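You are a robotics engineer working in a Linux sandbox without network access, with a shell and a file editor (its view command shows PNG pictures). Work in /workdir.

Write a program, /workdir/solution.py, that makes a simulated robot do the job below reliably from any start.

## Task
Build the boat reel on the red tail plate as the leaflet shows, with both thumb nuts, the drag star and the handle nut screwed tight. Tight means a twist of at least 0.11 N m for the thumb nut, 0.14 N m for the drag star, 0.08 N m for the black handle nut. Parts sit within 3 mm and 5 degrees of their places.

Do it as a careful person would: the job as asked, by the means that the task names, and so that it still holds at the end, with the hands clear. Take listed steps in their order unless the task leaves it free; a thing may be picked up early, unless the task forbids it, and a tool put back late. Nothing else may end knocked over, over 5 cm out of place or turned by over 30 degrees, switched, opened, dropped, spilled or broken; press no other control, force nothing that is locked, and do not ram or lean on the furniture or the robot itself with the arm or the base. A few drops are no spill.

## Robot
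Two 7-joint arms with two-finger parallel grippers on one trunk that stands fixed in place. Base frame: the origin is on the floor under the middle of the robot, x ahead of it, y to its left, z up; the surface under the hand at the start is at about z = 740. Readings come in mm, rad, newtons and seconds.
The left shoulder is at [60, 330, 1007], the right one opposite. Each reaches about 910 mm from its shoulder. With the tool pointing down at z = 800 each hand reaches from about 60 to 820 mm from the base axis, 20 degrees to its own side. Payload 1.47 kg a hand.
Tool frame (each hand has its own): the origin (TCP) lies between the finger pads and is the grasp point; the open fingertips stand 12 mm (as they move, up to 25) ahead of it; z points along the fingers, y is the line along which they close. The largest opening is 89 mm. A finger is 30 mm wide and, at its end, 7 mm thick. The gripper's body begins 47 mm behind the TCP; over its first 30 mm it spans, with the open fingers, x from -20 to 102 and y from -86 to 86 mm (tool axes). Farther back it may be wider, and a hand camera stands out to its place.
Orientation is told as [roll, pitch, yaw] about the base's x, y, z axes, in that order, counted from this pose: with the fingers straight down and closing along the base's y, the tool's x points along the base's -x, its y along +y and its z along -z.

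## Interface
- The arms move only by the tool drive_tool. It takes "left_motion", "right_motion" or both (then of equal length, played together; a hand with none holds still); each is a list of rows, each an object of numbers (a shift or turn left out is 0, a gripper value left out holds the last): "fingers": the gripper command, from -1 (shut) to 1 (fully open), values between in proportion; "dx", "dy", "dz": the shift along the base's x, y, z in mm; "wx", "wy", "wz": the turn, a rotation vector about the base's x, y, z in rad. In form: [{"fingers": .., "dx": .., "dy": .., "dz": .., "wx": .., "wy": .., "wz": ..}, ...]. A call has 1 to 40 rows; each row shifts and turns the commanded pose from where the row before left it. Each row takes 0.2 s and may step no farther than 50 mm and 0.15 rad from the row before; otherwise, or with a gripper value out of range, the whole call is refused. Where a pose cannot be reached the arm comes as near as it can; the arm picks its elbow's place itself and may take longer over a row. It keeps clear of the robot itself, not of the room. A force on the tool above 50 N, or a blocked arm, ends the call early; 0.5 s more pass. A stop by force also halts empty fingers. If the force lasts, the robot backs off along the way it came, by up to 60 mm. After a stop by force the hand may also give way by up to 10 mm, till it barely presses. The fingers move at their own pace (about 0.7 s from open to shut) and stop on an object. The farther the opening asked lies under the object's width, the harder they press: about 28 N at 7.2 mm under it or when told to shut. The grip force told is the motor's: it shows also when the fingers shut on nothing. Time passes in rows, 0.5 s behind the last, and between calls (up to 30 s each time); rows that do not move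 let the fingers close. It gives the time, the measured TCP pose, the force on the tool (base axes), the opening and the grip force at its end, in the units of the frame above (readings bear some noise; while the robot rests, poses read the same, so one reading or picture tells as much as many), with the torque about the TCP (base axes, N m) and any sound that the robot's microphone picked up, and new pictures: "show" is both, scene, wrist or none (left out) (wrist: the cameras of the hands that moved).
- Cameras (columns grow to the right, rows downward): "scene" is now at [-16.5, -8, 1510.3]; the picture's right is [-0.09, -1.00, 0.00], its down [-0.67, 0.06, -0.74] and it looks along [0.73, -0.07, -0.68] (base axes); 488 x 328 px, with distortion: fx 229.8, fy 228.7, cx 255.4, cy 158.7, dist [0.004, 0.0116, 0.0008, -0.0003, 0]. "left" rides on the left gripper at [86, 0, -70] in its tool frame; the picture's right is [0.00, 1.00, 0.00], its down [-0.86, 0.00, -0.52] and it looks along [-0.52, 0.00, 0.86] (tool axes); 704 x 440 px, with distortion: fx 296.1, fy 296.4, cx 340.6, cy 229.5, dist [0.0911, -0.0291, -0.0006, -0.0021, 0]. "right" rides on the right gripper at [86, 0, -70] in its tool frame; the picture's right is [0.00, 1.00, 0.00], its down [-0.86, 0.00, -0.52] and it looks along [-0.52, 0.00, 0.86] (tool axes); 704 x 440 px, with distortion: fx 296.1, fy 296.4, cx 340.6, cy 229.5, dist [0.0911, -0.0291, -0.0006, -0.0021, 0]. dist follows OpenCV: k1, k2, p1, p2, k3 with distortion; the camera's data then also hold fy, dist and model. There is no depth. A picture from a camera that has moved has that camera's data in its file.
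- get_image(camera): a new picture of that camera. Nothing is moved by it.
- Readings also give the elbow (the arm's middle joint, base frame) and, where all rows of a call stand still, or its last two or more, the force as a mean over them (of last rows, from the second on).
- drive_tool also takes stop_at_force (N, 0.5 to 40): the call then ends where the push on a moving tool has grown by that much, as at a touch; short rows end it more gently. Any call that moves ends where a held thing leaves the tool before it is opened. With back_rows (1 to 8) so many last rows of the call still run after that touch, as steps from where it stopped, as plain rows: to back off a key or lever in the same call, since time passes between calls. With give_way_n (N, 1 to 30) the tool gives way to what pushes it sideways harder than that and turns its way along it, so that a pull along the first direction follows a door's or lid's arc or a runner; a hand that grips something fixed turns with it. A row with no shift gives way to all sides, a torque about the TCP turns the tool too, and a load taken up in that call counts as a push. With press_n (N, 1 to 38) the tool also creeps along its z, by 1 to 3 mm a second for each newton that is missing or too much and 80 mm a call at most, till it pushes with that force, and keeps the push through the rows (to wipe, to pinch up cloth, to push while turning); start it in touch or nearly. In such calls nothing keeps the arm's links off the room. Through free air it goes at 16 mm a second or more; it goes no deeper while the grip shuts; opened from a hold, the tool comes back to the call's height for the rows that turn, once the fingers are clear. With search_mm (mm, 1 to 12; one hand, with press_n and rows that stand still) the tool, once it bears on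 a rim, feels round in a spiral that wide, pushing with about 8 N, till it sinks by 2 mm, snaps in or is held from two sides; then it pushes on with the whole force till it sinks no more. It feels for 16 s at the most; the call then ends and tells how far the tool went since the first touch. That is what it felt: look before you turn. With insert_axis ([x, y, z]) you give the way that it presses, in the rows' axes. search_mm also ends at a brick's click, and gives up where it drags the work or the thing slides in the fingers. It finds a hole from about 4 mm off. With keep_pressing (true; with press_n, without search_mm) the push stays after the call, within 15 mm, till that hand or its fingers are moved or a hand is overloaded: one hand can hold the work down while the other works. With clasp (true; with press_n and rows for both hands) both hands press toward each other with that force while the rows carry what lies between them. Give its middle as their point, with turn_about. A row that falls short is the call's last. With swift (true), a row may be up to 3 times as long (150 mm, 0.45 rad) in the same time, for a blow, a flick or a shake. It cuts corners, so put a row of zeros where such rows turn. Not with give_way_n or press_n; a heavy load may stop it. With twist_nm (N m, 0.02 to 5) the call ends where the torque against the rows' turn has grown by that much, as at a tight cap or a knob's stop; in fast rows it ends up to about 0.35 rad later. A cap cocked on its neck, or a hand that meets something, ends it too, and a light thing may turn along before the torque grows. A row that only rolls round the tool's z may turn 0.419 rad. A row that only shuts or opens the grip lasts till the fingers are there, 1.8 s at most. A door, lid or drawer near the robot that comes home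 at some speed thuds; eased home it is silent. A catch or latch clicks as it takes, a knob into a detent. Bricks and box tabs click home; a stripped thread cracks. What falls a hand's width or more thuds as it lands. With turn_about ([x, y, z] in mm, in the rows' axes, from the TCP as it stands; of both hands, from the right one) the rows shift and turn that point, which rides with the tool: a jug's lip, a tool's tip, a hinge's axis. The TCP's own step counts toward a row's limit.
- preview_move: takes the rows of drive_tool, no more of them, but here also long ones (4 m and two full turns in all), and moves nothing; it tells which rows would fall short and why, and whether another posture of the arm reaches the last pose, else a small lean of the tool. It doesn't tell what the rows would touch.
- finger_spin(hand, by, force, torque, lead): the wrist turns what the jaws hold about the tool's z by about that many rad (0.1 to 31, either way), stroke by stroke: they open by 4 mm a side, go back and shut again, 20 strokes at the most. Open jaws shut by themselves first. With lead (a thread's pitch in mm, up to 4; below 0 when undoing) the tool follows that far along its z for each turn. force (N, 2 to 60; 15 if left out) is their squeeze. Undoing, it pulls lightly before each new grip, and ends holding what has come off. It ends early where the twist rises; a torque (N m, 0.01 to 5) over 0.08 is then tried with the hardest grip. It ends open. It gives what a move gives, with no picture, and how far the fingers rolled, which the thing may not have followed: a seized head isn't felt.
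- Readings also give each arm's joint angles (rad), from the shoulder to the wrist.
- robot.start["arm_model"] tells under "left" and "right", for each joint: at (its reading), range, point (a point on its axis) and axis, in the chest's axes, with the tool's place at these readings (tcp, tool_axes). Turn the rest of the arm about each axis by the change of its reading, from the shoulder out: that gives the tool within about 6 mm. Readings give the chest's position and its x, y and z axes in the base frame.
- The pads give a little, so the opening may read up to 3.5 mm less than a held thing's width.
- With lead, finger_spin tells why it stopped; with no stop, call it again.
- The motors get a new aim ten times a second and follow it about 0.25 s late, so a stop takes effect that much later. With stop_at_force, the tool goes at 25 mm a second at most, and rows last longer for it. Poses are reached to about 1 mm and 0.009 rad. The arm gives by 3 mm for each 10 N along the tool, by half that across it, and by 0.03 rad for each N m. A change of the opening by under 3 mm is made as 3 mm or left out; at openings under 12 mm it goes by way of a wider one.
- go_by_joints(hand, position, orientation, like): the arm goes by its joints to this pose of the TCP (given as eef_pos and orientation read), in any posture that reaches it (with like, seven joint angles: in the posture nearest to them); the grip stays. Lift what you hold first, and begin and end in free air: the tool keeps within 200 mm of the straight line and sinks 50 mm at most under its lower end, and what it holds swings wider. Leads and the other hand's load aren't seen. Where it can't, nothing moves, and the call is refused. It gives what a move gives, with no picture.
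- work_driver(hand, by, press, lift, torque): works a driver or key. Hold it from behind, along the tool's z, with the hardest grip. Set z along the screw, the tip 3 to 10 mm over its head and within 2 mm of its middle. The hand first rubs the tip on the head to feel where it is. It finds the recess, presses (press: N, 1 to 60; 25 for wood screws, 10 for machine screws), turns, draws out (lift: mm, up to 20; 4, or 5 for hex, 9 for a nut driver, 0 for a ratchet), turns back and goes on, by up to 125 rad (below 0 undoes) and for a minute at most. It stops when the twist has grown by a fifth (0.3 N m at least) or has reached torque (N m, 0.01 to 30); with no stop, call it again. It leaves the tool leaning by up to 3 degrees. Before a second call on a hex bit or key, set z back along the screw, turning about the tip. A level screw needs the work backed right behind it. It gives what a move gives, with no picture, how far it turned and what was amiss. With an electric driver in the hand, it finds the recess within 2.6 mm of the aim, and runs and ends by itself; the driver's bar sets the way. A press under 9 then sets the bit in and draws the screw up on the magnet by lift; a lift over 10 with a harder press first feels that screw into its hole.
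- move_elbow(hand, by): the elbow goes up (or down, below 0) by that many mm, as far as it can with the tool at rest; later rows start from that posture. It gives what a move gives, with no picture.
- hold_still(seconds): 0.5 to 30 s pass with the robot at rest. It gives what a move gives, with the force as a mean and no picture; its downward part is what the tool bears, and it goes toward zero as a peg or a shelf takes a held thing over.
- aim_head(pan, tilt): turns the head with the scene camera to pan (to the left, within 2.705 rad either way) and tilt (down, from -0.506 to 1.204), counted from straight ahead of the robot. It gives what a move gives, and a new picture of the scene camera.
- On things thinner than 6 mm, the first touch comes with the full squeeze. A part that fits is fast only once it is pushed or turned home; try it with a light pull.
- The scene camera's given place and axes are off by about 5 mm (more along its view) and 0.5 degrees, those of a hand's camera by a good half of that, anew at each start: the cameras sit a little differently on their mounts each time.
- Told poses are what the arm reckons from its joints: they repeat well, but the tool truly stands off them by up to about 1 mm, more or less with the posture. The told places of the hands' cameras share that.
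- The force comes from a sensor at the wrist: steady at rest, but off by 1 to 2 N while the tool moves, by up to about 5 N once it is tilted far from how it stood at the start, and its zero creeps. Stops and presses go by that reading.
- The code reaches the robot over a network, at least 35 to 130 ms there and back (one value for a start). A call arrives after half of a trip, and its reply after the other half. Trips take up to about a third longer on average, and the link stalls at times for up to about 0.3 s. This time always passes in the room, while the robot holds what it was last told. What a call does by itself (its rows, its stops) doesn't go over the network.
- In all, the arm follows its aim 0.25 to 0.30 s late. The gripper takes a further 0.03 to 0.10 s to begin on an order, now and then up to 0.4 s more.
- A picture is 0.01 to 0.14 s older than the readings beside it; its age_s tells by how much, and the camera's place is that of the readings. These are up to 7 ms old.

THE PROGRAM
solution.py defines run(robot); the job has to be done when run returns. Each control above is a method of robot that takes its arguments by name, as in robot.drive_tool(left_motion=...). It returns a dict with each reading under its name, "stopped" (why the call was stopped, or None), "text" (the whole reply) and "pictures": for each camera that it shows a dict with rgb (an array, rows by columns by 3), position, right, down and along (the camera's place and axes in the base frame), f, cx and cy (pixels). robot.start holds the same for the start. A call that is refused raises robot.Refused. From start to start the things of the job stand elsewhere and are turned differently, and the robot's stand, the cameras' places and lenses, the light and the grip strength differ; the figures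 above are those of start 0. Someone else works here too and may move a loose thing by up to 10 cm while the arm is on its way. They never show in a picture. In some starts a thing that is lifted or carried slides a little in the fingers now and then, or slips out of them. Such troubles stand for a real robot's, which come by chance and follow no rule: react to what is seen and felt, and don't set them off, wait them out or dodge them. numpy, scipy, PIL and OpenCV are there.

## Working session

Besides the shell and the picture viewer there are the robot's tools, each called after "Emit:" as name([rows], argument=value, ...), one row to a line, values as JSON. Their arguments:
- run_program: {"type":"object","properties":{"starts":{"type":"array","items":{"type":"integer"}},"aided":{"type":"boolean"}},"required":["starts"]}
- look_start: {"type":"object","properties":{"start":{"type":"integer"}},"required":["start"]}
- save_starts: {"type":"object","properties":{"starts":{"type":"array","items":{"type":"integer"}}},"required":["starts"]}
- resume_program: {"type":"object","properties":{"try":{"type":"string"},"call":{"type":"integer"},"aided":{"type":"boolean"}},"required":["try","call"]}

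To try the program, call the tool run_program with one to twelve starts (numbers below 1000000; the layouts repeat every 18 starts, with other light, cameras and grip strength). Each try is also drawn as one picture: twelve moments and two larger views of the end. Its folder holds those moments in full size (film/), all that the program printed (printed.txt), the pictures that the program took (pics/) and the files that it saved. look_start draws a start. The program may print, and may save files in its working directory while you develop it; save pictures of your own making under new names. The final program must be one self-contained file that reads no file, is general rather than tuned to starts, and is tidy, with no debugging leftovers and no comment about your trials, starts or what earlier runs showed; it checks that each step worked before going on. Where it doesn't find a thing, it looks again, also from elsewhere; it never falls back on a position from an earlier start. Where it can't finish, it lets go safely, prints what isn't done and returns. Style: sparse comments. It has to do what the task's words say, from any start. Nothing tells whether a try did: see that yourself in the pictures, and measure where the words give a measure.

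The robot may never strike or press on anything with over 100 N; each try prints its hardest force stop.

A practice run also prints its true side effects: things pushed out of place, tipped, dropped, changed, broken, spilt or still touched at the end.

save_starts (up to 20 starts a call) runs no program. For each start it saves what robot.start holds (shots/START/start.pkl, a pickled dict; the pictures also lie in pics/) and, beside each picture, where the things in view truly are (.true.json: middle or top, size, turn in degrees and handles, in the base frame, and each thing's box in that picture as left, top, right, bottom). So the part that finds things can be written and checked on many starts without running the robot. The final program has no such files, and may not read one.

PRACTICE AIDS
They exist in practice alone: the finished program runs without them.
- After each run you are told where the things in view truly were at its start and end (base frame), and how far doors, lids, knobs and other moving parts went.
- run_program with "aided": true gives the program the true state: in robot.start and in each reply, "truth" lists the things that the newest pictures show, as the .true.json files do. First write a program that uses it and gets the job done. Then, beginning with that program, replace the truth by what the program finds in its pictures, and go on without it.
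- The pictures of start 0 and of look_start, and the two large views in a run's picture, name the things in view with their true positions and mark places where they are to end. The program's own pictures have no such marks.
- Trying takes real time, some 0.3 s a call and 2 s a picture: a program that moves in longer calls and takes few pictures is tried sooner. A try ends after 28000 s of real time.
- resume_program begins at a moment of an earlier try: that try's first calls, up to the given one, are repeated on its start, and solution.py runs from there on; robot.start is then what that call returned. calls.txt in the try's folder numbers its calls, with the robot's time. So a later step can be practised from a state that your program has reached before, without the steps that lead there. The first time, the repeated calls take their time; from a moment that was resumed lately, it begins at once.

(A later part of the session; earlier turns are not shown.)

```bash
cd /workdir; ls runs; ls runs/012* runs/013* runs/014* runs/015* | grep -v pkl | head -60; cat dev/rec.py; cat dev/lg.sh dev/ns.sh
```

```text
002_start1
003_start0
004_start0
005_start0
005_start2
005_start4
005_start6
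006_start13
006_start9
007_start0
007_start1
007_start14
007_start15
007_start17
007_start2
007_start3
007_start4
007_start5
007_start7
007_start8
007_start9
008_start14
009_start10
010_start10
011_start10
012_start10
013_start10
014_start10
015_start10
016_start10
017_start1
017_start10
018_start18
018_start20
018_start21
018_start22
018_start23
018_start25
018_start26
018_start27
018_start32
018_start35
019_start19
019_start24
019_start28
019_start29
019_start30
019_start31
019_start33
019_start34
019_start43
019_start44
020_start31
runs/012_start10:
calls.txt
film
film.png
log.txt
pics
printed.txt
solution.py

runs/013_start10:
calls.txt
film
film.png
log.txt
pics
printed.txt
solution.py

runs/014_start10:
calls.txt
film
film.png
log.txt
pics
printed.txt
solution.py

runs/015_start10:
calls.txt
film
film.png
log.txt
pics
printed.txt
solution.py
"""Dev-only wrapper: logs every call (arguments, reply, pictures) to log.pkl as a stream."""
import pickle, cv2, numpy as np, time
class Rec:
    def __init__(s,robot,n0=0):
        s._r=robot; s.start=robot.start; s.Refused=robot.Refused; s.n=n0; s.tag=''
        s._f=open('log.pkl','wb'); s._t=open('log.txt','w'); s._keep('start',{},robot.start)
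    def note(s,*a): print(*a,file=s._t,flush=True)
    def _keep(s,name,kw,r):
        r=dict(r); r['pictures']={c:{**p,'rgb':cv2.imencode('.png',p['rgb'])[1]} for c,p in r.get('pictures',{}).items()}
        r['call']=(s.n,name,kw); pickle.dump((s.tag,r),s._f); s._f.flush()
        if name=='start' or 't' not in r: return
        hs=[h for h in('left','right') if h+'_motion' in kw or kw.get('hand')==h]
        o={k:v for k,v in kw.items() if 'motion' not in k and k not in('show','hand')}
        x=[l for l in r['text'].split('\n') if l and not l.startswith(('t:','left_','right_','chest','head','left joints','right joints'))]
        f=lambda v,d:' '.join('%.*f'%(d,a) for a in v)
        s.note(s.n,'%.1f'%r['t'],s.tag,'' if name=='drive_tool' else name,o or '',*['%s[%s|%s] F[%s] M[%s] w%.1f g%.0f'%(h[0],f(r[h+'_eef_pos'],1),f(r[h+'_orientation'],3),f(r[h+'_wrist_force'],1),f(r[h+'_wrist_torque'],2),r[h+'_gripper_width'],r[h+'_gripper_force']) for h in hs],x or '')
    def __getattr__(s,name):
        fn=getattr(s._r,name)
        def call(**kw):
            r=fn(**kw); s.n+=1; s._keep(name,kw,r); return r
        return call
def stream(run,decode=True):
    out=[]
    with open(f'/workdir/runs/{run}/log.pkl','rb') as f:
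        while True:
            try: t,r=pickle.load(f)
            except (EOFError,pickle.UnpicklingError): break
            if decode:
                for p in r['pictures'].values(): p['rgb']=cv2.imdecode(p['rgb'],1)
            out.append((t,r))
    return out
#!/bin/bash
# lg.sh run from to : compact log
sed -n "${2:-1},${3:-9999}p" /workdir/runs/$1/log.txt | sed -E "s/\{'swift': True\}/sw/; s/'stop_at_force'/saf/; s/\"stopped in row ([0-9]+) \((left|right) hand\): the force on the tool changed.*/STOP\1/; s/'size': \[[^]]*\], //; s/'(name|centre|foot_top_z)': //g; s/-?0\.00[0-9]/0/g; s/the (left|right) tool went since the first touch/went/" | cut -c1-${4:-200}
#!/bin/bash
# ns.sh run [width] : the notes only
grep '^#' /workdir/runs/$1/log.txt | cut -c3-${2:-170}
```

```bash
cd /workdir; for r in 012 013 014 015; do echo == $r; wc -l runs/${r}_start10/log.txt; done; cat runs/013_start10/solution.py | head -70; dev/lg.sh 013_start10 1 110 190
```

```text
== 012
16 runs/012_start10/log.txt
== 013
108 runs/013_start10/log.txt
== 014
46 runs/014_start10/log.txt
== 015
138 runs/015_start10/log.txt
import sys; sys.path.insert(0,'/workdir/dev')
from phys import *
def run(robot):
    s=P(robot,136); h='right'; s.robot.tag='nut'; pi=np.pi
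    s.r=s.robot.hold_still(seconds=0.5); s.aim={h:s.pose(h) for h in('left','right')}
    s.grip(h,0); curve(s,h,J+[-39,0],6,0.04); s.grip(h,28); s.dz(h,935,20)
    dzz=put(s,h,'thumb nut',[582,-481],(0,0),2,18,(39,0),842,0,pi+1.2,1,release=False)
    s.dz(h,838+dzz,1,stop_at_force=3)
    strokes(s,h,'thumb nut',J+[39,0],18,3.0,0.75,18)
    curve(s,h,J+[39,0],24,0.05); look(s,h,'thumb nut',J+[39,0]); s.grip(h,28); s.dz(h,935,20)
137 432.9 nut hold_still {'seconds': 0.5} 
138 434.0 nut   r[551.5 -49.9 862.8|0 0.010 2.775] F[-0.2 0.2 -0.6] M[-0.05 -0.04 0.02] w17.6 g24 
139 434.8 nut   r[551.4 -49.9 862.8|0 0 2.742] F[0.0 0.0 -0.7] M[0.00 0.00 0.09] w17.6 g24 
140 435.7 nut   r[551.3 -49.9 862.8|0 0 2.697] F[-0.4 0.2 -0.4] M[-0.03 -0.03 0.11] w17.6 g24 
141 436.5 nut   r[551.4 -49.9 862.8|0 0 2.662] F[-0.2 -0.1 -0.5] M[-0.01 0.00 0.10] w17.6 g24 
142 437.4 nut   r[551.4 -49.8 862.8|0 0 2.620] F[-0.4 -0.1 -0.6] M[-0.02 -0.05 0.13] w17.6 g24 
143 438.2 nut   r[551.4 -49.8 862.8|0 0 2.579] F[-0.1 0.0 -0.5] M[-0.04 -0.03 0.13] w17.6 g24 
144 439.1 nut   r[551.4 -49.8 862.8|0 0 2.543] F[-0.1 0.1 -0.4] M[-0.04 -0.02 0.12] w17.6 g24 
145 440.1 nut   r[551.4 -49.8 862.8|0 0 2.532] F[-0.3 0.3 -0.6] M[-0.04 -0.04 0.01] w28.0 g0 
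146 441.5 nut   r[551.4 -50.0 935.3|0 0 2.532] F[0.0 -0.4 -0.9] M[0.06 -0.01 0.01] w28.0 g0 
147 444.6 thumb_nut  sw r[582.0 -481.0 880.4|0 0 -3.136] F[-0.1 0.2 -0.3] M[-0.03 -0.03 0.01] w88.8 g0 
148 446.2 thumb_nut  sw r[582.3 -480.8 795.7|0 0 -1.941] F[-0.2 0.1 -0.4] M[-0.02 -0.03 0.01] w33.6 g0 
149 448.0 thumb_nut  {saf: 6} r[582.3 -480.9 767.1|0 0 -1.943] F[-0.1 0.3 -0.5] M[-0.05 -0.02 0.01] w33.6 g0 
150 449.1 thumb_nut   r[582.4 -481.0 767.2|0 0 -1.941] F[-0.1 0.3 -0.3] M[-0.05 -0.03 0.01] w17.6 g24 
151 450.9 thumb_nut   r[582.3 -480.8 792.4|0 0 -1.941] F[0.1 0.2 -0.6] M[-0.03 0.00 0.00] w17.6 g24 
152 454.8 thumb_nut  sw r[628.5 -49.9 875.7|0 0 -1.942] F[0.0 0.3 -0.9] M[-0.05 0.00 0.01] w17.6 g24 
TRUE {'thumb nut', [628.0, -50.0, 853.0], 'yaw': -81.0, 'tilt': 0, [849.0, 858.0]}
153 456.8 thumb_nut  {saf: 5} r[629.2 -49.9 865.7|0 0 -1.942] F[1.7 0.5 -1.0] M[0.02 -0.03 0.02] w17.6 g24 
154 457.8 thumb_nut  {saf: 3} r[629.2 -49.8 865.7|0 0 -1.941] F[0.6 0.4 -0.3] M[-0.03 0.00 0.02] w17.6 g24 
155 460.9 thumb_nut  {'twist_nm': 0.06, 'swift': True} r[628.9 -50.2 865.3|0 0 1.340] F[0.0 0.0 -0.5] M[-0.02 -0.02 0.01] w17.6 g24 
TRUE {'thumb nut', [629.0, -50.0, 843.0], 'yaw': 107.0, 'tilt': 0, [838.0, 848.0]}
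157 462.0 thumb_nut   r[628.9 -50.2 865.4|0 0 1.340] F[-0.3 0.1 -0.2] M[-0.03 -0.05 0.01] w26.9 g0 
158 464.2 thumb_nut  sw r[628.3 -50.4 864.9|0 0 -1.937] F[0.2 -0.1 -0.4] M[-0.01 0.03 0.00] w26.9 g0 
159 465.3 thumb_nut   r[629.0 -49.9 865.3|0 0 -1.939] F[1.3 0.0 0.4] M[-0.06 0.00 0.02] w17.9 g24 
160 467.9 thumb_nut  {'twist_nm': 0.06, 'swift': True} r[629.0 -49.6 865.0|0 0 1.346] F[-1.6 -0.6 -0.3] M[-0.01 -0.03 0.02] w17.9 g24 
TRUE {'thumb nut', [629.0, -49.0, 843.0], 'yaw': -65.0, 'tilt': 0, [838.0, 847.0]}
162 469.0 thumb_nut   r[629.0 -49.6 865.0|0 0 1.344] F[-0.1 -0.1 -0.5] M[0.01 -0.02 0.01] w26.9 g0 
163 471.2 thumb_nut  sw r[628.8 -49.9 866.2|0 0 -1.932] F[0.3 -0.1 -0.6] M[0.01 0.04 0.01] w26.9 g0 
164 472.3 thumb_nut   r[628.9 -50.3 865.2|0 0 -1.943] F[0.1 0.0 -0.3] M[0.00 0.00 0.02] w17.9 g24 
165 474.9 thumb_nut  {'twist_nm': 0.06, 'swift': True} r[629.7 -49.9 864.8|0 0 1.344] F[0.7 2.1 -0.6] M[0.02 -0.02 0.02] w17.9 g24 
TRUE {'thumb nut', [629.0, -50.0, 842.0], 'yaw': 124.0, 'tilt': 0, [838.0, 847.0]}
167 476.0 thumb_nut   r[629.4 -50.9 865.0|0 0 1.344] F[-0.1 0.0 -0.6] M[-0.01 -0.01 0.01] w27.2 g0 
168 478.5 thumb_nut  sw r[628.2 -50.9 864.9|0 0 -1.937] F[-0.4 0.4 -0.7] M[-0.06 -0.06 0.01] w27.2 g0 
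169 479.5 thumb_nut   r[629.1 -51.4 865.3|0 0 -1.937] F[2.3 0.3 -0.3] M[-0.06 -0.05 0.01] w17.6 g23 
170 482.5 thumb_nut  {'twist_nm': 0.06, 'swift': True} r[629.8 -49.2 865.0|0 0 1.343] F[1.9 2.2 -0.3] M[-0.05 -0.17 0.02] w17.6 g24 
TRUE {'thumb nut', [629.0, -50.0, 842.0], 'yaw': -48.0, 'tilt': 0, [837.0, 847.0]}
172 483.6 thumb_nut   r[629.5 -50.0 864.9|0 0 1.341] F[-0.1 0.1 -0.1] M[-0.02 -0.01 0.00] w26.9 g0 
173 485.9 thumb_nut  sw r[628.2 -50.9 865.6|0 0 -1.935] F[0.2 0.3 -0.4] M[-0.04 0.04 0.01] w26.9 g0 
174 486.9 thumb_nut   r[628.9 -51.2 865.7|0 0 -1.939] F[2.1 0.0 -0.7] M[-0.04 -0.07 0.01] w17.9 g24 
175 490.3 thumb_nut  {'twist_nm': 0.06, 'swift': True} r[629.8 -48.5 865.2|0 0 1.340] F[0.3 0.3 -0.6] M[-0.02 -0.03 0.01] w17.9 g24 
TRUE {'thumb nut', [629.0, -50.0, 842.0], 'yaw': 140.0, 'tilt': 0, [837.0, 846.0]}
177 491.4 thumb_nut   r[629.8 -48.5 865.1|0 0 1.340] F[-0.3 -0.1 -0.5] M[0.01 -0.04 0.01] w26.9 g0 
178 493.7 thumb_nut  sw r[627.8 -51.6 865.0|0 0 -1.937] F[-0.1 0.5 -0.3] M[-0.06 -0.01 0.01] w26.9 g0 
179 494.7 thumb_nut   r[628.6 -52.1 865.0|0 0 -1.939] F[1.8 0.2 -0.3] M[-0.06 -0.03 0.01] w17.9 g24 
180 497.8 thumb_nut  {'twist_nm': 0.06, 'swift': True} r[630.7 -48.2 864.5|0 0 1.346] F[-0.2 0.8 -0.4] M[-0.01 -0.01 0.00] w17.9 g24 
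TRUE {'thumb nut', [630.0, -51.0, 841.0], 'yaw': -32.0, 'tilt': 0, [836.0, 846.0]}
182 498.9 thumb_nut   r[630.4 -48.6 865.2|0 0 1.346] F[-0.2 0.1 -0.7] M[-0.02 -0.03 0.01] w26.9 g0 
183 501.1 thumb_nut  sw r[627.5 -52.6 864.3|0 0 -1.935] F[-0.4 0.4 -0.7] M[-0.07 -0.06 0.02] w26.9 g0 
184 502.5 thumb_nut   r[628.7 -52.9 865.6|0 0 -1.938] F[2.1 -0.6 -0.2] M[-0.02 -0.06 0.02] w17.6 g24 
185 505.1 thumb_nut  {'twist_nm': 0.06, 'swift': True} r[630.3 -47.4 865.1|0 0 1.339] F[0.3 -2.8 -0.5] M[-0.05 -0.05 0.03] w17.6 g24 
TRUE {'thumb nut', [629.0, -50.0, 841.0], 'yaw': 156.0, 'tilt': 0, [836.0, 846.0]}
187 506.2 thumb_nut   r[630.4 -46.3 864.8|0 0 1.347] F[-0.2 0.2 -0.6] M[-0.03 -0.04 0.01] w26.9 g0 
188 508.5 thumb_nut  sw r[627.4 -51.7 865.4|0 0 -1.937] F[-0.5 0.3 -0.3] M[-0.04 -0.08 0.01] w26.9 g0 
189 509.6 thumb_nut   r[628.4 -52.4 866.2|0 0 -1.937] F[2.6 -0.1 -0.4] M[-0.02 -0.09 0.01] w17.9 g24 
190 512.2 thumb_nut  {'twist_nm': 0.06, 'swift': True} r[630.1 -48.0 865.1|0 0 1.345] F[1.0 -0.6 -0.4] M[-0.03 -0.05 0.00] w17.9 g24 
TRUE {'thumb nut', [629.0, -50.0, 840.0], 'yaw': -16.0, 'tilt': 0, [836.0, 845.0]}
192 513.4 thumb_nut   r[630.2 -48.0 865.1|0 0 1.345] F[-0.2 0.1 -0.3] M[-0.03 -0.04 0.01] w26.9 g0 
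193 515.6 thumb_nut  sw r[627.7 -52.1 865.6|0 0 -1.936] F[-0.3 0.1 -0.2] M[-0.03 -0.05 0.00] w26.9 g0 
194 516.6 thumb_nut   r[628.7 -52.5 865.8|0 0 -1.937] F[2.1 -0.1 -0.4] M[-0.02 -0.08 0.02] w17.9 g24 
195 519.7 thumb_nut  {'twist_nm': 0.06, 'swift': True} r[630.1 -47.5 865.3|0 0 1.344] F[1.4 1.6 -0.2] M[0.06 -0.07 0.03] w17.9 g24 
TRUE {'thumb nut', [629.0, -50.0, 840.0], 'yaw': 173.0, 'tilt': 0, [835.0, 845.0]}
197 520.8 thumb_nut   r[630.1 -48.0 865.1|0 0 1.344] F[-0.4 0.0 -0.5] M[0.00 -0.06 0.01] w26.9 g0 
198 523.3 thumb_nut  sw r[627.4 -52.4 865.3|0 0 -1.934] F[-0.4 0.2 -0.3] M[-0.04 -0.06 0.01] w26.9 g0 
199 524.3 thumb_nut   r[628.1 -52.7 865.3|0 0 -1.935] F[2.2 0.0 -0.2] M[-0.03 -0.05 0.00] w17.6 g24 
200 527.7 thumb_nut  {'twist_nm': 0.06, 'swift': True} r[630.2 -47.0 865.1|0 0 1.342] F[0.9 2.2 -0.3] M[0.09 -0.01 0.02] w17.6 g24 
TRUE {'thumb nut', [629.0, -50.0, 840.0], 'yaw': 1.0, 'tilt': 0, [835.0, 845.0]}
202 528.9 thumb_nut   r[630.4 -48.0 865.0|0 0 1.342] F[-0.2 -0.1 -0.4] M[0.00 -0.03 0.01] w26.9 g0 
203 531.1 thumb_nut  sw r[627.2 -53.5 865.0|0 0 -1.934] F[-0.5 -0.8 -1.0] M[0.10 -0.07 0.01] w26.9 g0 
204 532.1 thumb_nut   r[628.4 -52.7 865.4|0 0 -1.934] F[2.7 0.5 -0.7] M[-0.02 -0.13 0.02] w17.9 g24 
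205 534.8 thumb_nut  {'twist_nm': 0.06, 'swift': True} r[630.4 -46.4 865.0|0 0 1.344] F[-1.2 -3.4 0.1] M[-0.06 0.02 0.03] w17.9 g24 
TRUE {'thumb nut', [629.0, -49.0, 839.0], 'yaw': -172.0, 'tilt': 0, [835.0, 844.0]}
207 535.9 thumb_nut   r[630.2 -45.5 864.8|0 0 1.344] F[-0.2 0.3 -0.7] M[-0.05 -0.04 0.01] w26.3 g0 
208 538.3 thumb_nut  sw r[627.5 -52.3 864.6|0 0 -1.937] F[-0.5 0.3 -0.4] M[-0.05 -0.08 0.00] w26.3 g0 
209 539.3 thumb_nut   r[628.4 -52.7 864.8|0 0 -1.939] F[2.1 0.0 -0.4] M[-0.06 -0.08 0.02] w17.9 g24 
210 541.9 thumb_nut  {'twist_nm': 0.06, 'swift': True} r[630.1 -47.1 864.7|0 0 1.342] F[1.5 2.1 -0.4] M[0.02 -0.03 0.05] w17.6 g24 
TRUE {'thumb nut', [629.0, -50.0, 839.0], 'yaw': 17.0, 'tilt': 0, [834.0, 844.0]}
212 543.0 thumb_nut   r[630.4 -47.6 865.1|0 0 1.349] F[-0.8 0.0 -0.2] M[-0.01 -0.12 0.00] w26.9 g0 
213 545.3 thumb_nut  sw r[627.7 -52.6 865.4|0 0 -1.934] F[-0.5 0.2 -0.5] M[-0.03 -0.07 0.01] w26.9 g0 
214 546.3 thumb_nut   r[628.2 -53.0 865.5|0 0 -1.937] F[2.2 -0.5 -0.3] M[0.02 -0.04 0.01] w17.6 g24 
215 547.9 thumb_nut  {'twist_nm': 0.06, 'swift': True} r[626.4 -50.9 865.1|0 0 -2.714] F[0.4 -0.7 -0.4] M[-0.04 -0.06 -0.05] w17.6 g24 ['stopped in row 4 (right hand): the torque grew by the
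TRUE {'thumb nut', [629.0, -49.0, 839.0], 'yaw': -28.0, 'tilt': 0, [834.0, 844.0]}
217 548.9 thumb_nut   r[626.3 -50.7 865.1|0 0 -2.759] F[-0.2 -0.2 -0.4] M[-0.04 -0.06 0.06] w17.6 g24 
218 549.7 thumb_nut   r[626.2 -50.6 865.1|0 0 -2.811] F[-0.2 -0.2 -0.5] M[0.01 -0.07 0.09] w17.6 g24 
219 550.5 thumb_nut   r[626.2 -50.5 865.1|0 0 -2.859] F[-0.1 0.4 -0.1] M[-0.07 -0.02 0.11] w17.6 g24 
220 551.3 thumb_nut   r[626.1 -50.3 865.1|0 0 -2.911] F[-0.5 0.4 -0.1] M[-0.01 -0.08 0.07] w17.6 g24 
221 552.3 thumb_nut   r[626.1 -50.2 865.1|0 0 -2.962] F[-0.1 0.4 -0.3] M[-0.04 -0.03 0.08] w17.6 g24 
222 553.2 thumb_nut   r[626.1 -50.0 865.1|0 0 -3.009] F[-0.3 0.2 -0.5] M[-0.01 -0.05 0.08] w17.6 g24 
223 554.0 thumb_nut   r[626.1 -49.9 865.1|0 0 -3.060] F[-0.4 0.5 -0.2] M[-0.05 -0.04 0.09] w17.6 g24 
224 554.8 thumb_nut   r[626.3 -49.7 865.4|0 0 -3.110] F[-0.4 0.5 -0.2] M[-0.05 -0.03 0.09] w17.6 g24 
225 555.8 thumb_nut   r[626.3 -49.6 865.4|0 0 3.124] F[-0.2 0.3 -0.2] M[-0.04 -0.04 0.15] w17.6 g24 
226 556.6 thumb_nut   r[626.3 -49.4 865.4|0 0 3.075] F[0.0 0.2 -0.1] M[-0.01 -0.04 0.14] w17.6 g24 
227 557.4 thumb_nut   r[626.3 -49.3 865.4|0 0 3.024] F[0.1 0.5 -0.3] M[0.01 -0.04 0.12] w17.6 g24 
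228 558.2 thumb_nut   r[626.1 -49.3 865.1|0 0 2.977] F[-0.1 0.9 0.0] M[-0.06 -0.04 0.14] w17.6 g24 
229 559.1 thumb_nut   r[626.1 -49.2 865.1|0 0 2.925] F[-0.1 0.4 -0.1] M[-0.02 -0.01 0.13] w17.6 g24 
230 559.9 thumb_nut   r[626.1 -49.0 865.1|0 0 2.873] F[-0.4 0.6 -0.4] M[-0.02 -0.06 0.12] w17.9 g24 
231 560.8 thumb_nut   r[625.9 -49.0 865.1|0 0 2.829] F[-0.5 2.5 -0.2] M[0.01 -0.08 0.12] w17.9 g24 
232 561.6 thumb_nut   r[626.0 -48.8 865.2|0 0 2.775] F[-0.1 2.1 -0.3] M[-0.06 -0.05 0.11] w17.9 g24 
233 562.4 thumb_nut   r[626.1 -48.6 865.0|0 0 2.725] F[0.1 1.6 -0.4] M[0.07 -0.07 0.09] w17.9 g24 
234 563.2 thumb_nut   r[626.1 -48.5 865.1|0 0 2.676] F[0.1 2.5 0.2] M[0.06 -0.04 0.08] w17.9 g24 
235 564.1 thumb_nut   r[626.3 -48.4 865.1|0 0 2.627] F[-1.9 2.0 0.5] M[0.01 -0.03 0.05] w17.9 g24 
236 564.9 thumb_nut   r[626.3 -48.4 865.1|0 0 2.574] F[0.8 3.1 -0.4] M[0.04 -0.08 0.08] w17.6 g23 
237 565.7 thumb_nut   r[626.5 -48.1 865.1|0 0 2.524] F[0.0 2.0 -0.2] M[-0.01 -0.07 0.09] w17.6 g24 
238 566.6 thumb_nut   r[626.9 -48.2 865.2|0 0 2.478] F[0.5 2.6 -0.4] M[-0.02 -0.05 0.14] w17.6 g24 
239 567.4 thumb_nut   r[627.1 -48.1 865.2|0 0 2.430] F[0.1 1.3 -0.4] M[-0.01 -0.07 0.12] w17.9 g24 
240 568.2 thumb_nut   r[627.3 -48.0 865.2|0 0 2.377] F[0.6 0.9 -0.4] M[0.01 -0.07 0.09] w17.9 g24 
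TRUE {'thumb nut', [630.0, -50.0, 839.0], 'yaw': -70.0, 'tilt': 0, [834.0, 844.0]}
242 569.4 thumb_nut   r[627.2 -49.1 865.1|0 0 2.368] F[-0.1 0.3 -0.5] M[-0.05 -0.02 0.01] w27.7 g0 
243 570.8 thumb_nut   r[627.0 -48.1 935.7|0 0 2.368] F[-0.2 0.2 -0.4] M[-0.03 -0.03 0.00] w27.7 g0 
```

```bash
cd /workdir; cat runs/014_start10/solution.py; dev/lg.sh 014_start10 1 50 170; cat runs/015_start10/solution.py; cat runs/012_start10/solution.py;  dev/lg.sh 012_start10 1 50 250
```

```text
import sys; sys.path.insert(0,'/workdir/dev')
from phys import *
def run(robot):
    s=P(robot,136); h='right'; s.robot.tag='nut'; pi=np.pi
    s.r=s.robot.hold_still(seconds=0.5); s.aim={h:s.pose(h) for h in('left','right')}
    stair(s,h,'thumb nut',J+[-39,0],18,[0.08,0.1,0.12,0.14,0.16,0.18,0.2,0.25,0.3,0.4])
    for tq in (0.16,0.2,0.3,0.5):
        s.r=r=s.robot.finger_spin(hand=h,by=1.5,torque=tq,lead=0.75); r2=s.robot.get_image(camera=h)
        print(tq,r['text'].split('head pan')[1].split('\n')[1:],[(t['yaw'],t['centre']) for t in r2['truth'] if 'thumb' in t['name'] or 'tail' in t['name']])
137 433.0 nut hold_still {'seconds': 0.5} 
138 434.0 nut   r[551.4 -49.9 862.8|0 0.010 2.775] F[-0.2 0.2 -0.6] M[-0.05 -0.04 0.02] w17.6 g24 
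139 434.9 nut  {'twist_nm': 0.08} r[551.3 -49.9 862.8|0 0 2.761] F[-0.2 0.3 -0.2] M[-0.04 -0.01 -0.07] w17.6 g24 ['stopped in row 2 (right hand): the torque grew by the a
140 436.0 nut   r[551.3 -49.9 862.8|0 0 2.761] F[-0.1 0.3 -0.8] M[-0.05 -0.03 0.01] w26.9 g0 
141 437.0 nut  sw r[551.3 -49.9 862.8|0 0.010 2.774] F[0.1 0.2 -0.6] M[-0.03 0.01 0.00] w26.9 g0 
142 438.1 nut   r[551.3 -49.9 862.8|0 0.010 2.774] F[0.1 0.2 -0.6] M[-0.03 0.01 0.02] w17.6 g24 
143 439.0 nut  {'twist_nm': 0.1} r[551.2 -49.9 862.8|0 0 2.759] F[-0.4 0.4 -0.4] M[-0.05 -0.03 -0.06] w17.6 g24 ['stopped in row 2 (right hand): the torque grew by the am
144 440.1 nut   r[551.2 -49.8 862.8|0 0 2.761] F[-0.2 0.2 -0.4] M[-0.03 -0.04 0.01] w26.9 g0 
145 441.1 nut  sw r[551.2 -49.9 862.8|0 0.010 2.780] F[-0.2 0.4 -0.3] M[-0.06 -0.04 0.00] w26.9 g0 
146 442.1 nut   r[551.2 -49.9 862.8|0 0.010 2.782] F[-0.1 0.5 -0.5] M[-0.08 -0.02 0.02] w17.6 g24 
147 443.2 nut  {'twist_nm': 0.12} r[551.1 -49.8 862.8|0 0 2.751] F[-0.2 0.5 -0.6] M[-0.06 -0.02 -0.06] w17.6 g24 ['stopped in row 3 (right hand): the torque grew by the a
148 444.2 nut   r[551.1 -49.8 862.8|0 0 2.751] F[-0.1 0.2 -0.3] M[-0.03 -0.02 0.00] w26.9 g0 
149 445.2 nut  sw r[551.1 -49.8 862.8|0 0 2.768] F[-0.2 0.0 -0.3] M[-0.01 -0.04 0.00] w26.9 g0 
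150 446.3 nut   r[551.1 -49.8 862.8|0 0 2.770] F[-0.2 0.0 -0.3] M[-0.01 -0.04 0.02] w17.6 g24 
151 447.6 nut  {'twist_nm': 0.14} r[551.0 -49.8 862.8|0 0 2.705] F[-0.2 0.2 -0.5] M[-0.02 -0.02 -0.05] w17.6 g23 ['stopped in row 3 (right hand): the torque grew by the a
152 448.6 nut   r[551.0 -49.8 862.9|0 0 2.707] F[-0.3 0.2 -0.2] M[-0.03 -0.05 0.01] w26.9 g0 
153 449.6 nut  sw r[551.0 -49.8 862.7|0 0 2.772] F[0.0 0.3 -0.6] M[-0.05 -0.01 0.01] w26.9 g0 
154 450.7 nut   r[551.0 -49.7 862.8|0 0 2.773] F[0.0 0.3 -0.4] M[-0.05 0.00 0.04] w17.6 g24 
155 455.9 nut  {'twist_nm': 0.16} r[551.2 -49.8 862.8|0 0 2.178] F[-0.2 -0.1 -0.8] M[-0.02 -0.02 0.09] w17.6 g24 
156 456.9 nut   r[551.2 -49.8 862.8|0 0 2.178] F[-0.1 0.2 -0.6] M[-0.04 -0.02 0.00] w26.9 g0 
157 458.4 nut  sw r[551.6 -49.0 863.1|0 0 2.777] F[0.4 0.5 -0.3] M[-0.08 0.04 0.01] w26.9 g0 
158 459.4 nut   r[551.5 -49.5 862.9|0 0 2.775] F[-0.8 -0.4 -0.4] M[-0.10 0.01 0.01] w17.9 g24 
159 463.4 nut  {'twist_nm': 0.18} r[551.3 -49.4 862.9|0 0 2.410] F[-0.1 0.2 -0.4] M[-0.04 -0.01 -0.03] w17.9 g24 ['stopped in row 10 (right hand): the torque grew by the 
160 464.5 nut   r[551.3 -49.4 862.9|0 0 2.410] F[-0.1 0.3 -0.3] M[-0.05 -0.02 0.00] w26.9 g0 
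161 465.7 nut  sw r[551.6 -49.6 862.7|0 0 2.772] F[-0.2 0.2 -0.3] M[-0.03 -0.03 0.00] w26.9 g0 
162 466.7 nut   r[551.6 -49.5 862.8|0 0 2.780] F[0.2 0.2 -0.3] M[-0.02 -0.02 0.01] w17.9 g24 
163 471.9 nut  {'twist_nm': 0.2} r[551.6 -49.5 862.7|0 0 2.180] F[-0.1 0.3 -0.5] M[-0.07 0.01 0.09] w17.9 g24 
164 473.0 nut   r[551.6 -49.6 862.8|0 0 2.178] F[-0.2 0.2 -0.2] M[-0.03 -0.03 0.01] w27.2 g0 
165 474.4 nut  sw r[551.7 -49.8 862.6|0 0 2.775] F[-0.2 0.1 -0.5] M[-0.04 -0.03 0.00] w27.2 g0 
166 475.5 nut   r[551.4 -49.3 863.1|0 0 2.775] F[-0.3 0.8 -0.2] M[-0.05 -0.04 0.00] w17.6 g24 
167 480.7 nut  {'twist_nm': 0.25} r[551.6 -49.2 863.2|0 0 2.182] F[-0.1 0.5 -0.5] M[-0.07 -0.02 0.10] w17.9 g24 
168 481.8 nut   r[551.6 -49.3 863.2|0 0 2.173] F[-0.3 0.0 -0.4] M[0.00 -0.05 0.00] w27.2 g0 
169 483.2 nut  sw r[551.3 -48.8 862.2|0 0 2.775] F[-0.5 0.0 -0.5] M[-0.01 -0.08 0.01] w26.9 g0 
170 484.2 nut  sw r[551.2 -49.9 863.4|0 0 2.773] F[-0.5 0.0 -0.6] M[-0.01 -0.08 0.01] w27.2 g0 
171 485.3 nut   r[551.1 -49.7 863.4|0 0 2.775] F[-0.3 1.0 -0.5] M[0.00 -0.03 0.03] w17.6 g24 
172 489.7 nut  {'twist_nm': 0.3} r[551.5 -50.2 863.4|0 0 2.182] F[-0.2 0.1 -0.4] M[-0.02 -0.01 0.11] w17.9 g24 
173 490.8 nut   r[551.5 -50.3 863.4|0 0 2.171] F[-0.1 0.3 -0.6] M[-0.04 -0.01 0.00] w26.9 g0 
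174 492.2 nut  sw r[551.4 -50.0 862.6|0 0 2.775] F[-0.1 0.3 -0.5] M[-0.05 -0.02 0.00] w26.9 g0 
175 493.2 nut   r[551.4 -49.9 862.7|0 0 2.775] F[-0.2 0.6 -0.3] M[-0.03 -0.04 0.02] w17.9 g24 
176 496.9 nut  {'twist_nm': 0.4} r[551.5 -50.1 862.7|0 0 2.178] F[-0.3 -0.1 -0.5] M[-0.02 -0.03 0.12] w17.9 g24 
177 497.9 nut   r[551.5 -50.1 862.7|0 0 2.178] F[-0.2 0.2 -0.4] M[-0.03 -0.04 0.01] w26.9 g0 
178 499.4 nut  sw r[551.4 -50.0 862.7|0 0 2.775] F[-0.4 -0.2 -0.3] M[0.03 -0.06 0.01] w26.9 g0 
179 515.9 nut finger_spin {'by': 1.5, 'torque': 0.16, 'lead': 0.75} r[551.3 -49.8 863.1|0 0 2.183] F[-0.4 0.0 -0.4] M[0.00 -0.06 0.01] w28.0 g0 ['fingers rolled: 0.995', 
181 525.5 nut finger_spin {'by': 1.5, 'torque': 0.2, 'lead': 0.75} r[550.8 -50.0 863.1|0 0 0.688] F[-0.2 0.0 -0.3] M[-0.02 -0.04 0.00] w27.7 g0 ['fingers rolled: 1.501', 
183 546.4 nut finger_spin {'by': 1.5, 'torque': 0.3, 'lead': 0.75} r[551.0 -49.3 862.7|0 0.010 1.292] F[-0.3 0.2 -0.3] M[-0.04 -0.04 0.00] w26.9 g0 ['fingers rolled: 1.50
185 560.1 nut finger_spin {'by': 1.5, 'torque': 0.5, 'lead': 0.75} r[551.7 -50.1 862.8|-0.010 0 0.838] F[-0.2 0.4 -0.2] M[-0.07 -0.04 0.01] w28.0 g0 ['fingers rolled: 1.5
import sys; sys.path.insert(0,'/workdir/dev')
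from phys import *
def run(robot):
    s=P(robot,243); h='right'; pi=np.pi; c=J+[-0.5,-22.5]
    s.aim={h:s.pose(h) for h in('left','right')}
    dzz=put(s,h,'star',[704,-461],(0,2.3),1.5,54,(-0.5,-22.5),879,0,3*pi/2,0,release=False)
    s.dz(h,845+dzz,1.5,stop_at_force=4,show='wrist'); look(s,h,'star',c)
    strokes2(s,h,'star',c,54,pi,1.0,24,0.08)
    for tw in (0.1,0.14,0.18,0.22):
        s.grip(h,62); s.grip(h,0); y0=s.r[h+'_orientation'][2]; r=turn(s,h,c,1.0,0.05,twist_nm=tw,show='wrist'); print(tw,'%.2f'%((y0-r[h+'_orientation'][2])%6.283),bool(r['stopped']),s.find('star',c)['yaw'],s.find('tail',c)['yaw'])
    s.grip(h,66); s.dz(h,945,20)
    put(s,h,'crank',[645,-395],(11,0),2,15.5,(-0.5,-22.5),879,859,pi,0)
    dzz=put(s,h,'handle nut',[477,-237],(0,0),2,18,(-0.5,-22.5),879,0,pi+1.4,1,release=False)
    s.dz(h,868+dzz,1,stop_at_force=4,show='wrist'); look(s,h,'handle nut',c)
    strokes2(s,h,'handle nut',c,18,pi,0.8,24,0.06)
    stair(s,h,'handle nut',c,18,[0.08,0.1,0.12,0.14,0.16,0.2,0.2])
    s.dz(h,960,20); s.park(h); s.robot.get_image(camera='scene')
import sys; sys.path.insert(0,'/workdir/dev')
from phys import *
def run(robot):
    s=P(robot,120); h='right'; s.robot.tag='nut'
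    def look():
        r=s.robot.get_image(camera=h); s.robot.note('TRUE',[t for t in r['truth'] if 'nut' in t['name'] or 'tail' in t['name']])
    s.dz(h,858,1,stop_at_force=4,show='wrist'); look()
    for k in range(8):
        s.r=r=s.robot.finger_spin(hand=h,by=6.28,torque=0.13,lead=1.0); look()
        if k==0: print(r['text'])
        if r['stopped']: break
    print(r['text'])
121 248.3 nut  {saf: 4} r[550.7 -49.8 866.1|0 0 -3.141] F[0.1 0.7 -0.3] M[-0.06 -0.03 0.02] w17.6 g24 [STOP4
TRUE [{'thumb nut', [551.0, -50.0, 843.0], 'yaw': -78.0, 'tilt': 0, [839.0, 848.0]}, {'thumb nut', [582.0, -481.0, 745.0], 'size': [18.0, 18.0, 10.0], 'yaw': -81.0, 'tilt': 0, [740.0, 750.0]}, {'black handle nut', [477.0, -237.0, 748.0], 'size': [18.
123 275.4 nut finger_spin {'by': 6.28, 'torque': 0.13, 'lead': 1.0} r[550.9 -49.9 865.7|0 0 -3.139] F[-0.4 0.4 -0.5] M[-0.06 -0.07 0.01] w28.0 g0 ['fingers rolled: 6.283', 'strokes: 4']
TRUE [{'thumb nut', [550.0, -50.0, 843.0], 'yaw': -78.0, 'tilt': 0, [838.0, 847.0]}, {'thumb nut', [582.0, -481.0, 745.0], 'size': [18.0, 18.0, 10.0], 'yaw': -81.0, 'tilt': 0, [740.0, 750.0]}, {'black handle nut', [477.0, -237.0, 748.0], 'size': [18.
125 303.1 nut finger_spin {'by': 6.28, 'torque': 0.13, 'lead': 1.0} r[550.5 -50.1 864.9|0 0 -3.140] F[-0.3 0.3 -0.5] M[-0.05 -0.06 0.01] w28.0 g0 ['fingers rolled: 6.283', 'strokes: 4']
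TRUE [{'thumb nut', [550.0, -50.0, 842.0], 'yaw': -77.0, 'tilt': 0, [837.0, 847.0]}, {'thumb nut', [582.0, -481.0, 745.0], 'size': [18.0, 18.0, 10.0], 'yaw': -81.0, 'tilt': 0, [740.0, 750.0]}, {'black handle nut', [477.0, -237.0, 748.0], 'size': [18.
127 330.5 nut finger_spin {'by': 6.28, 'torque': 0.13, 'lead': 1.0} r[550.8 -50.1 864.8|0 0.012 -3.140] F[-0.4 0.4 -0.6] M[-0.07 -0.07 0.00] w28.0 g0 ['fingers rolled: 6.283', 'strokes: 4']
TRUE [{'thumb nut', [550.0, -50.0, 841.0], 'yaw': -77.0, 'tilt': 0, [836.0, 846.0]}, {'thumb nut', [582.0, -481.0, 745.0], 'size': [18.0, 18.0, 10.0], 'yaw': -81.0, 'tilt': 0, [740.0, 750.0]}, {'black handle nut', [477.0, -237.0, 748.0], 'size': [18.
129 358.2 nut finger_spin {'by': 6.28, 'torque': 0.13, 'lead': 1.0} r[550.3 -50.0 864.5|0.010 0.012 -3.135] F[-0.2 0.4 -0.6] M[-0.06 -0.04 0.00] w28.0 g0 ['fingers rolled: 6.283', 'strokes: 4']
TRUE [{'thumb nut', [550.0, -50.0, 840.0], 'yaw': -76.0, 'tilt': 0, [836.0, 845.0]}, {'thumb nut', [582.0, -481.0, 745.0], 'size': [18.0, 18.0, 10.0], 'yaw': -81.0, 'tilt': 0, [740.0, 750.0]}, {'black handle nut', [477.0, -237.0, 748.0], 'size': [18.
131 385.9 nut finger_spin {'by': 6.28, 'torque': 0.13, 'lead': 1.0} r[550.6 -49.9 864.2|0 0.014 -3.129] F[-0.1 0.0 -0.6] M[0.00 -0.02 0.00] w28.0 g0 ['fingers rolled: 6.283', 'strokes: 4']
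TRUE [{'thumb nut', [550.0, -50.0, 839.0], 'yaw': -75.0, 'tilt': 0, [835.0, 844.0]}, {'thumb nut', [582.0, -481.0, 745.0], 'size': [18.0, 18.0, 10.0], 'yaw': -81.0, 'tilt': 0, [740.0, 750.0]}, {'black handle nut', [477.0, -237.0, 748.0], 'size': [18.
133 413.6 nut finger_spin {'by': 6.28, 'torque': 0.13, 'lead': 1.0} r[550.6 -49.9 863.4|0 0.012 -3.131] F[0.0 0.5 -0.7] M[-0.08 -0.01 0.01] w28.0 g0 ['fingers rolled: 6.283', 'strokes: 4']
TRUE [{'thumb nut', [550.0, -50.0, 839.0], 'yaw': -74.0, 'tilt': 0, [834.0, 843.0]}, {'thumb nut', [582.0, -481.0, 745.0], 'size': [18.0, 18.0, 10.0], 'yaw': -81.0, 'tilt': 0, [740.0, 750.0]}, {'black handle nut', [477.0, -237.0, 748.0], 'size': [18.
135 431.8 nut finger_spin {'by': 6.28, 'torque': 0.13, 'lead': 1.0} r[551.3 -49.9 862.9|0 0.011 2.773] F[-0.2 0.3 -0.6] M[-0.04 -0.04 0.00] w28.0 g0 ['fingers rolled: 1.361', 'strokes: 2', 'stopped: the twist at the wrist rose to the torque asked for
TRUE [{'thumb nut', [550.0, -50.0, 839.0], 'yaw': -124.0, 'tilt': 0, [834.0, 843.0]}, {'thumb nut', [582.0, -481.0, 745.0], 'size': [18.0, 18.0, 10.0], 'yaw': -81.0, 'tilt': 0, [740.0, 750.0]}, {'black handle nut', [477.0, -237.0, 748.0], 'size': [18
```

```bash
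cd /workdir; cat runs/014_start10/printed.txt | cut -c1-400; cat runs/013_start10/printed.txt | cut -c1-300 | head -40; cat runs/015_start10/printed.txt | cut -c1-300 | tail -30; sed -n 120,200p runs/020_start31/exp.txt | cut -c1-200
```

```text
tw 0.08 turned 0.014 stop M -0.07 nut (-124.0, [550.0, -50.0, 839.0]) tail -90.0 []
tw 0.1 turned 0.015 stop M -0.06 nut (-124.0, [550.0, -50.0, 839.0]) tail -90.0 []
tw 0.12 turned 0.031 stop M -0.06 nut (-125.0, [550.0, -50.0, 839.0]) tail -90.0 []
tw 0.14 turned 0.065 stop M -0.05 nut (-126.0, [551.0, -50.0, 839.0]) tail -90.0 []
tw 0.16 turned 0.595 - M 0.09 nut (-136.0, [551.0, -50.0, 839.0]) tail -90.0 []
tw 0.18 turned 0.365 stop M -0.03 nut (-139.0, [551.0, -49.0, 839.0]) tail -90.0 []
tw 0.2 turned 0.600 - M 0.09 nut (-143.0, [551.0, -49.0, 839.0]) tail -90.0 []
tw 0.25 turned 0.593 - M 0.1 nut (-147.0, [551.0, -49.0, 839.0]) tail -91.0 []
tw 0.3 turned 0.593 - M 0.11 nut (-150.0, [551.0, -50.0, 839.0]) tail -90.0 []
tw 0.4 turned 0.597 - M 0.12 nut (-152.0, [551.0, -50.0, 839.0]) tail -90.0 []
0.16 ['fingers rolled: 0.995', 'strokes: 2', 'stopped: the twist at the wrist rose to the torque asked for'] [(-154.0, [551.0, -50.0, 839.0]), (-90.0, [590.0, -56.0, 797.0])]
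0.2 ['fingers rolled: 1.501', 'strokes: 2'] [(-157.0, [551.0, -50.0, 839.0]), (-90.0, [590.0, -56.0, 797.0])]
0.3 ['fingers rolled: 1.501', 'strokes: 2'] [(-159.0, [551.0, -49.0, 839.0]), (-90.0, [590.0, -56.0, 797.0])]
0.5 ['fingers rolled: 1.501', 'strokes: 2'] [(-161.0, [551.0, -49.0, 839.0]), (-91.0, [590.0, -56.0, 797.0])]
2.742:0.09 2.697:0.11 2.662:0.10 2.620:0.13 2.579:0.13 2.543:0.12
-2.759:0.06 -2.811:0.09 -2.859:0.11 -2.911:0.07 -2.962:0.08 -3.009:0.08 -3.060:0.09 -3.110:0.09 3.124:0.15 3.075:0.14 3.024:0.12 2.977:0.14 2.925:0.13 2.873:0.12 2.829:0.12 2.775:0.11 2.725:0.09 2.676:0.08 2.627:0.05 2.574:0.08 2.524:0.09 2.478:0.14 2.430:0.12 2.377:0.09
star [((14.0, 740.0), 904.0, -0.1), ((14.0, 740.0), 903.9, 0.8)]
0.1 0.19 True 14.0 -91.0
0.14 1.00 False 14.0 -91.0
0.18 0.99 False 14.0 -91.0
0.22 1.00 False 14.0 -91.0
handle nut [((7.0, 876.0), 902.9, -0.9), ((-174.0, 875.0), 901.7, -0.2), ((6.0, 875.0), 901.9, -0.5), ((-174.0, 874.0), 902.1, -0.3), ((6.0, 874.0), 900.8, -0.5), ((-174.0, 873.0), 900.7, -0.8), ((6.0, 873.0), 901.0, -0.3), ((-173.0, 872.0), 899.6, -0.6), ((7.0, 872.0), 899.4, -0.6), ((-173.0, 871.0
tw 0.08 turned 0.014 stop M -0.11 nut (-147.0, [589.0, -72.0, 877.0]) tail -90.0 []
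tw 0.1 turned 0.014 stop M -0.14 nut (-146.0, [589.0, -72.0, 877.0]) tail -90.0 []
tw 0.12 turned 0.017 stop M -0.13 nut (-146.0, [589.0, -72.0, 877.0]) tail -90.0 []
tw 0.14 turned 0.027 stop M -0.12 nut (-146.0, [589.0, -72.0, 877.0]) tail -90.0 []
tw 0.16 turned 0.033 stop M -0.13 nut (-146.0, [589.0, -72.0, 877.0]) tail -90.0 []
tw 0.2 turned 0.106 stop M -0.08 nut (-147.0, [589.0, -72.0, 877.0]) tail -91.0 []
tw 0.2 turned 0.127 stop M -0.08 nut (-147.0, [589.0, -72.0, 877.0]) tail -91.0 []
G ccw h82.1 z901.0 n-160 c-89 M-0.13 w18.4 
G ccw h82.9 z901.0 n-159 c-89 M-0.14 w18.4 
G ccw h84.3 z901.0 n-158 c-89 M-0.13 w18.4 
G ccw h85.3 z901.0 n-157 c-89 M-0.14 w18.4 
G ccw h86.5 z901.0 n-156 c-89 M0.00 w18.4 
G ccw h87.8 z901.0 n-154 c-89 M0.01 w18.4 
G ccw h89.0 z901.0 n-153 c-89 M0.00 w18.4 
G ccw h90.0 z901.0 n-152 c-89 M0.00 w18.4 
G ccw h91.2 z901.0 n-151 c-89 M0.00 w18.4 
G ccw h97.2 z901.0 n-145 c-89 M0.01 w18.4 
G ccw h102.7 z901.0 n-139 c-89 M0.02 w18.4 
G ccw h108.6 z901.1 n-133 c-89 M0.02 w18.4 
```

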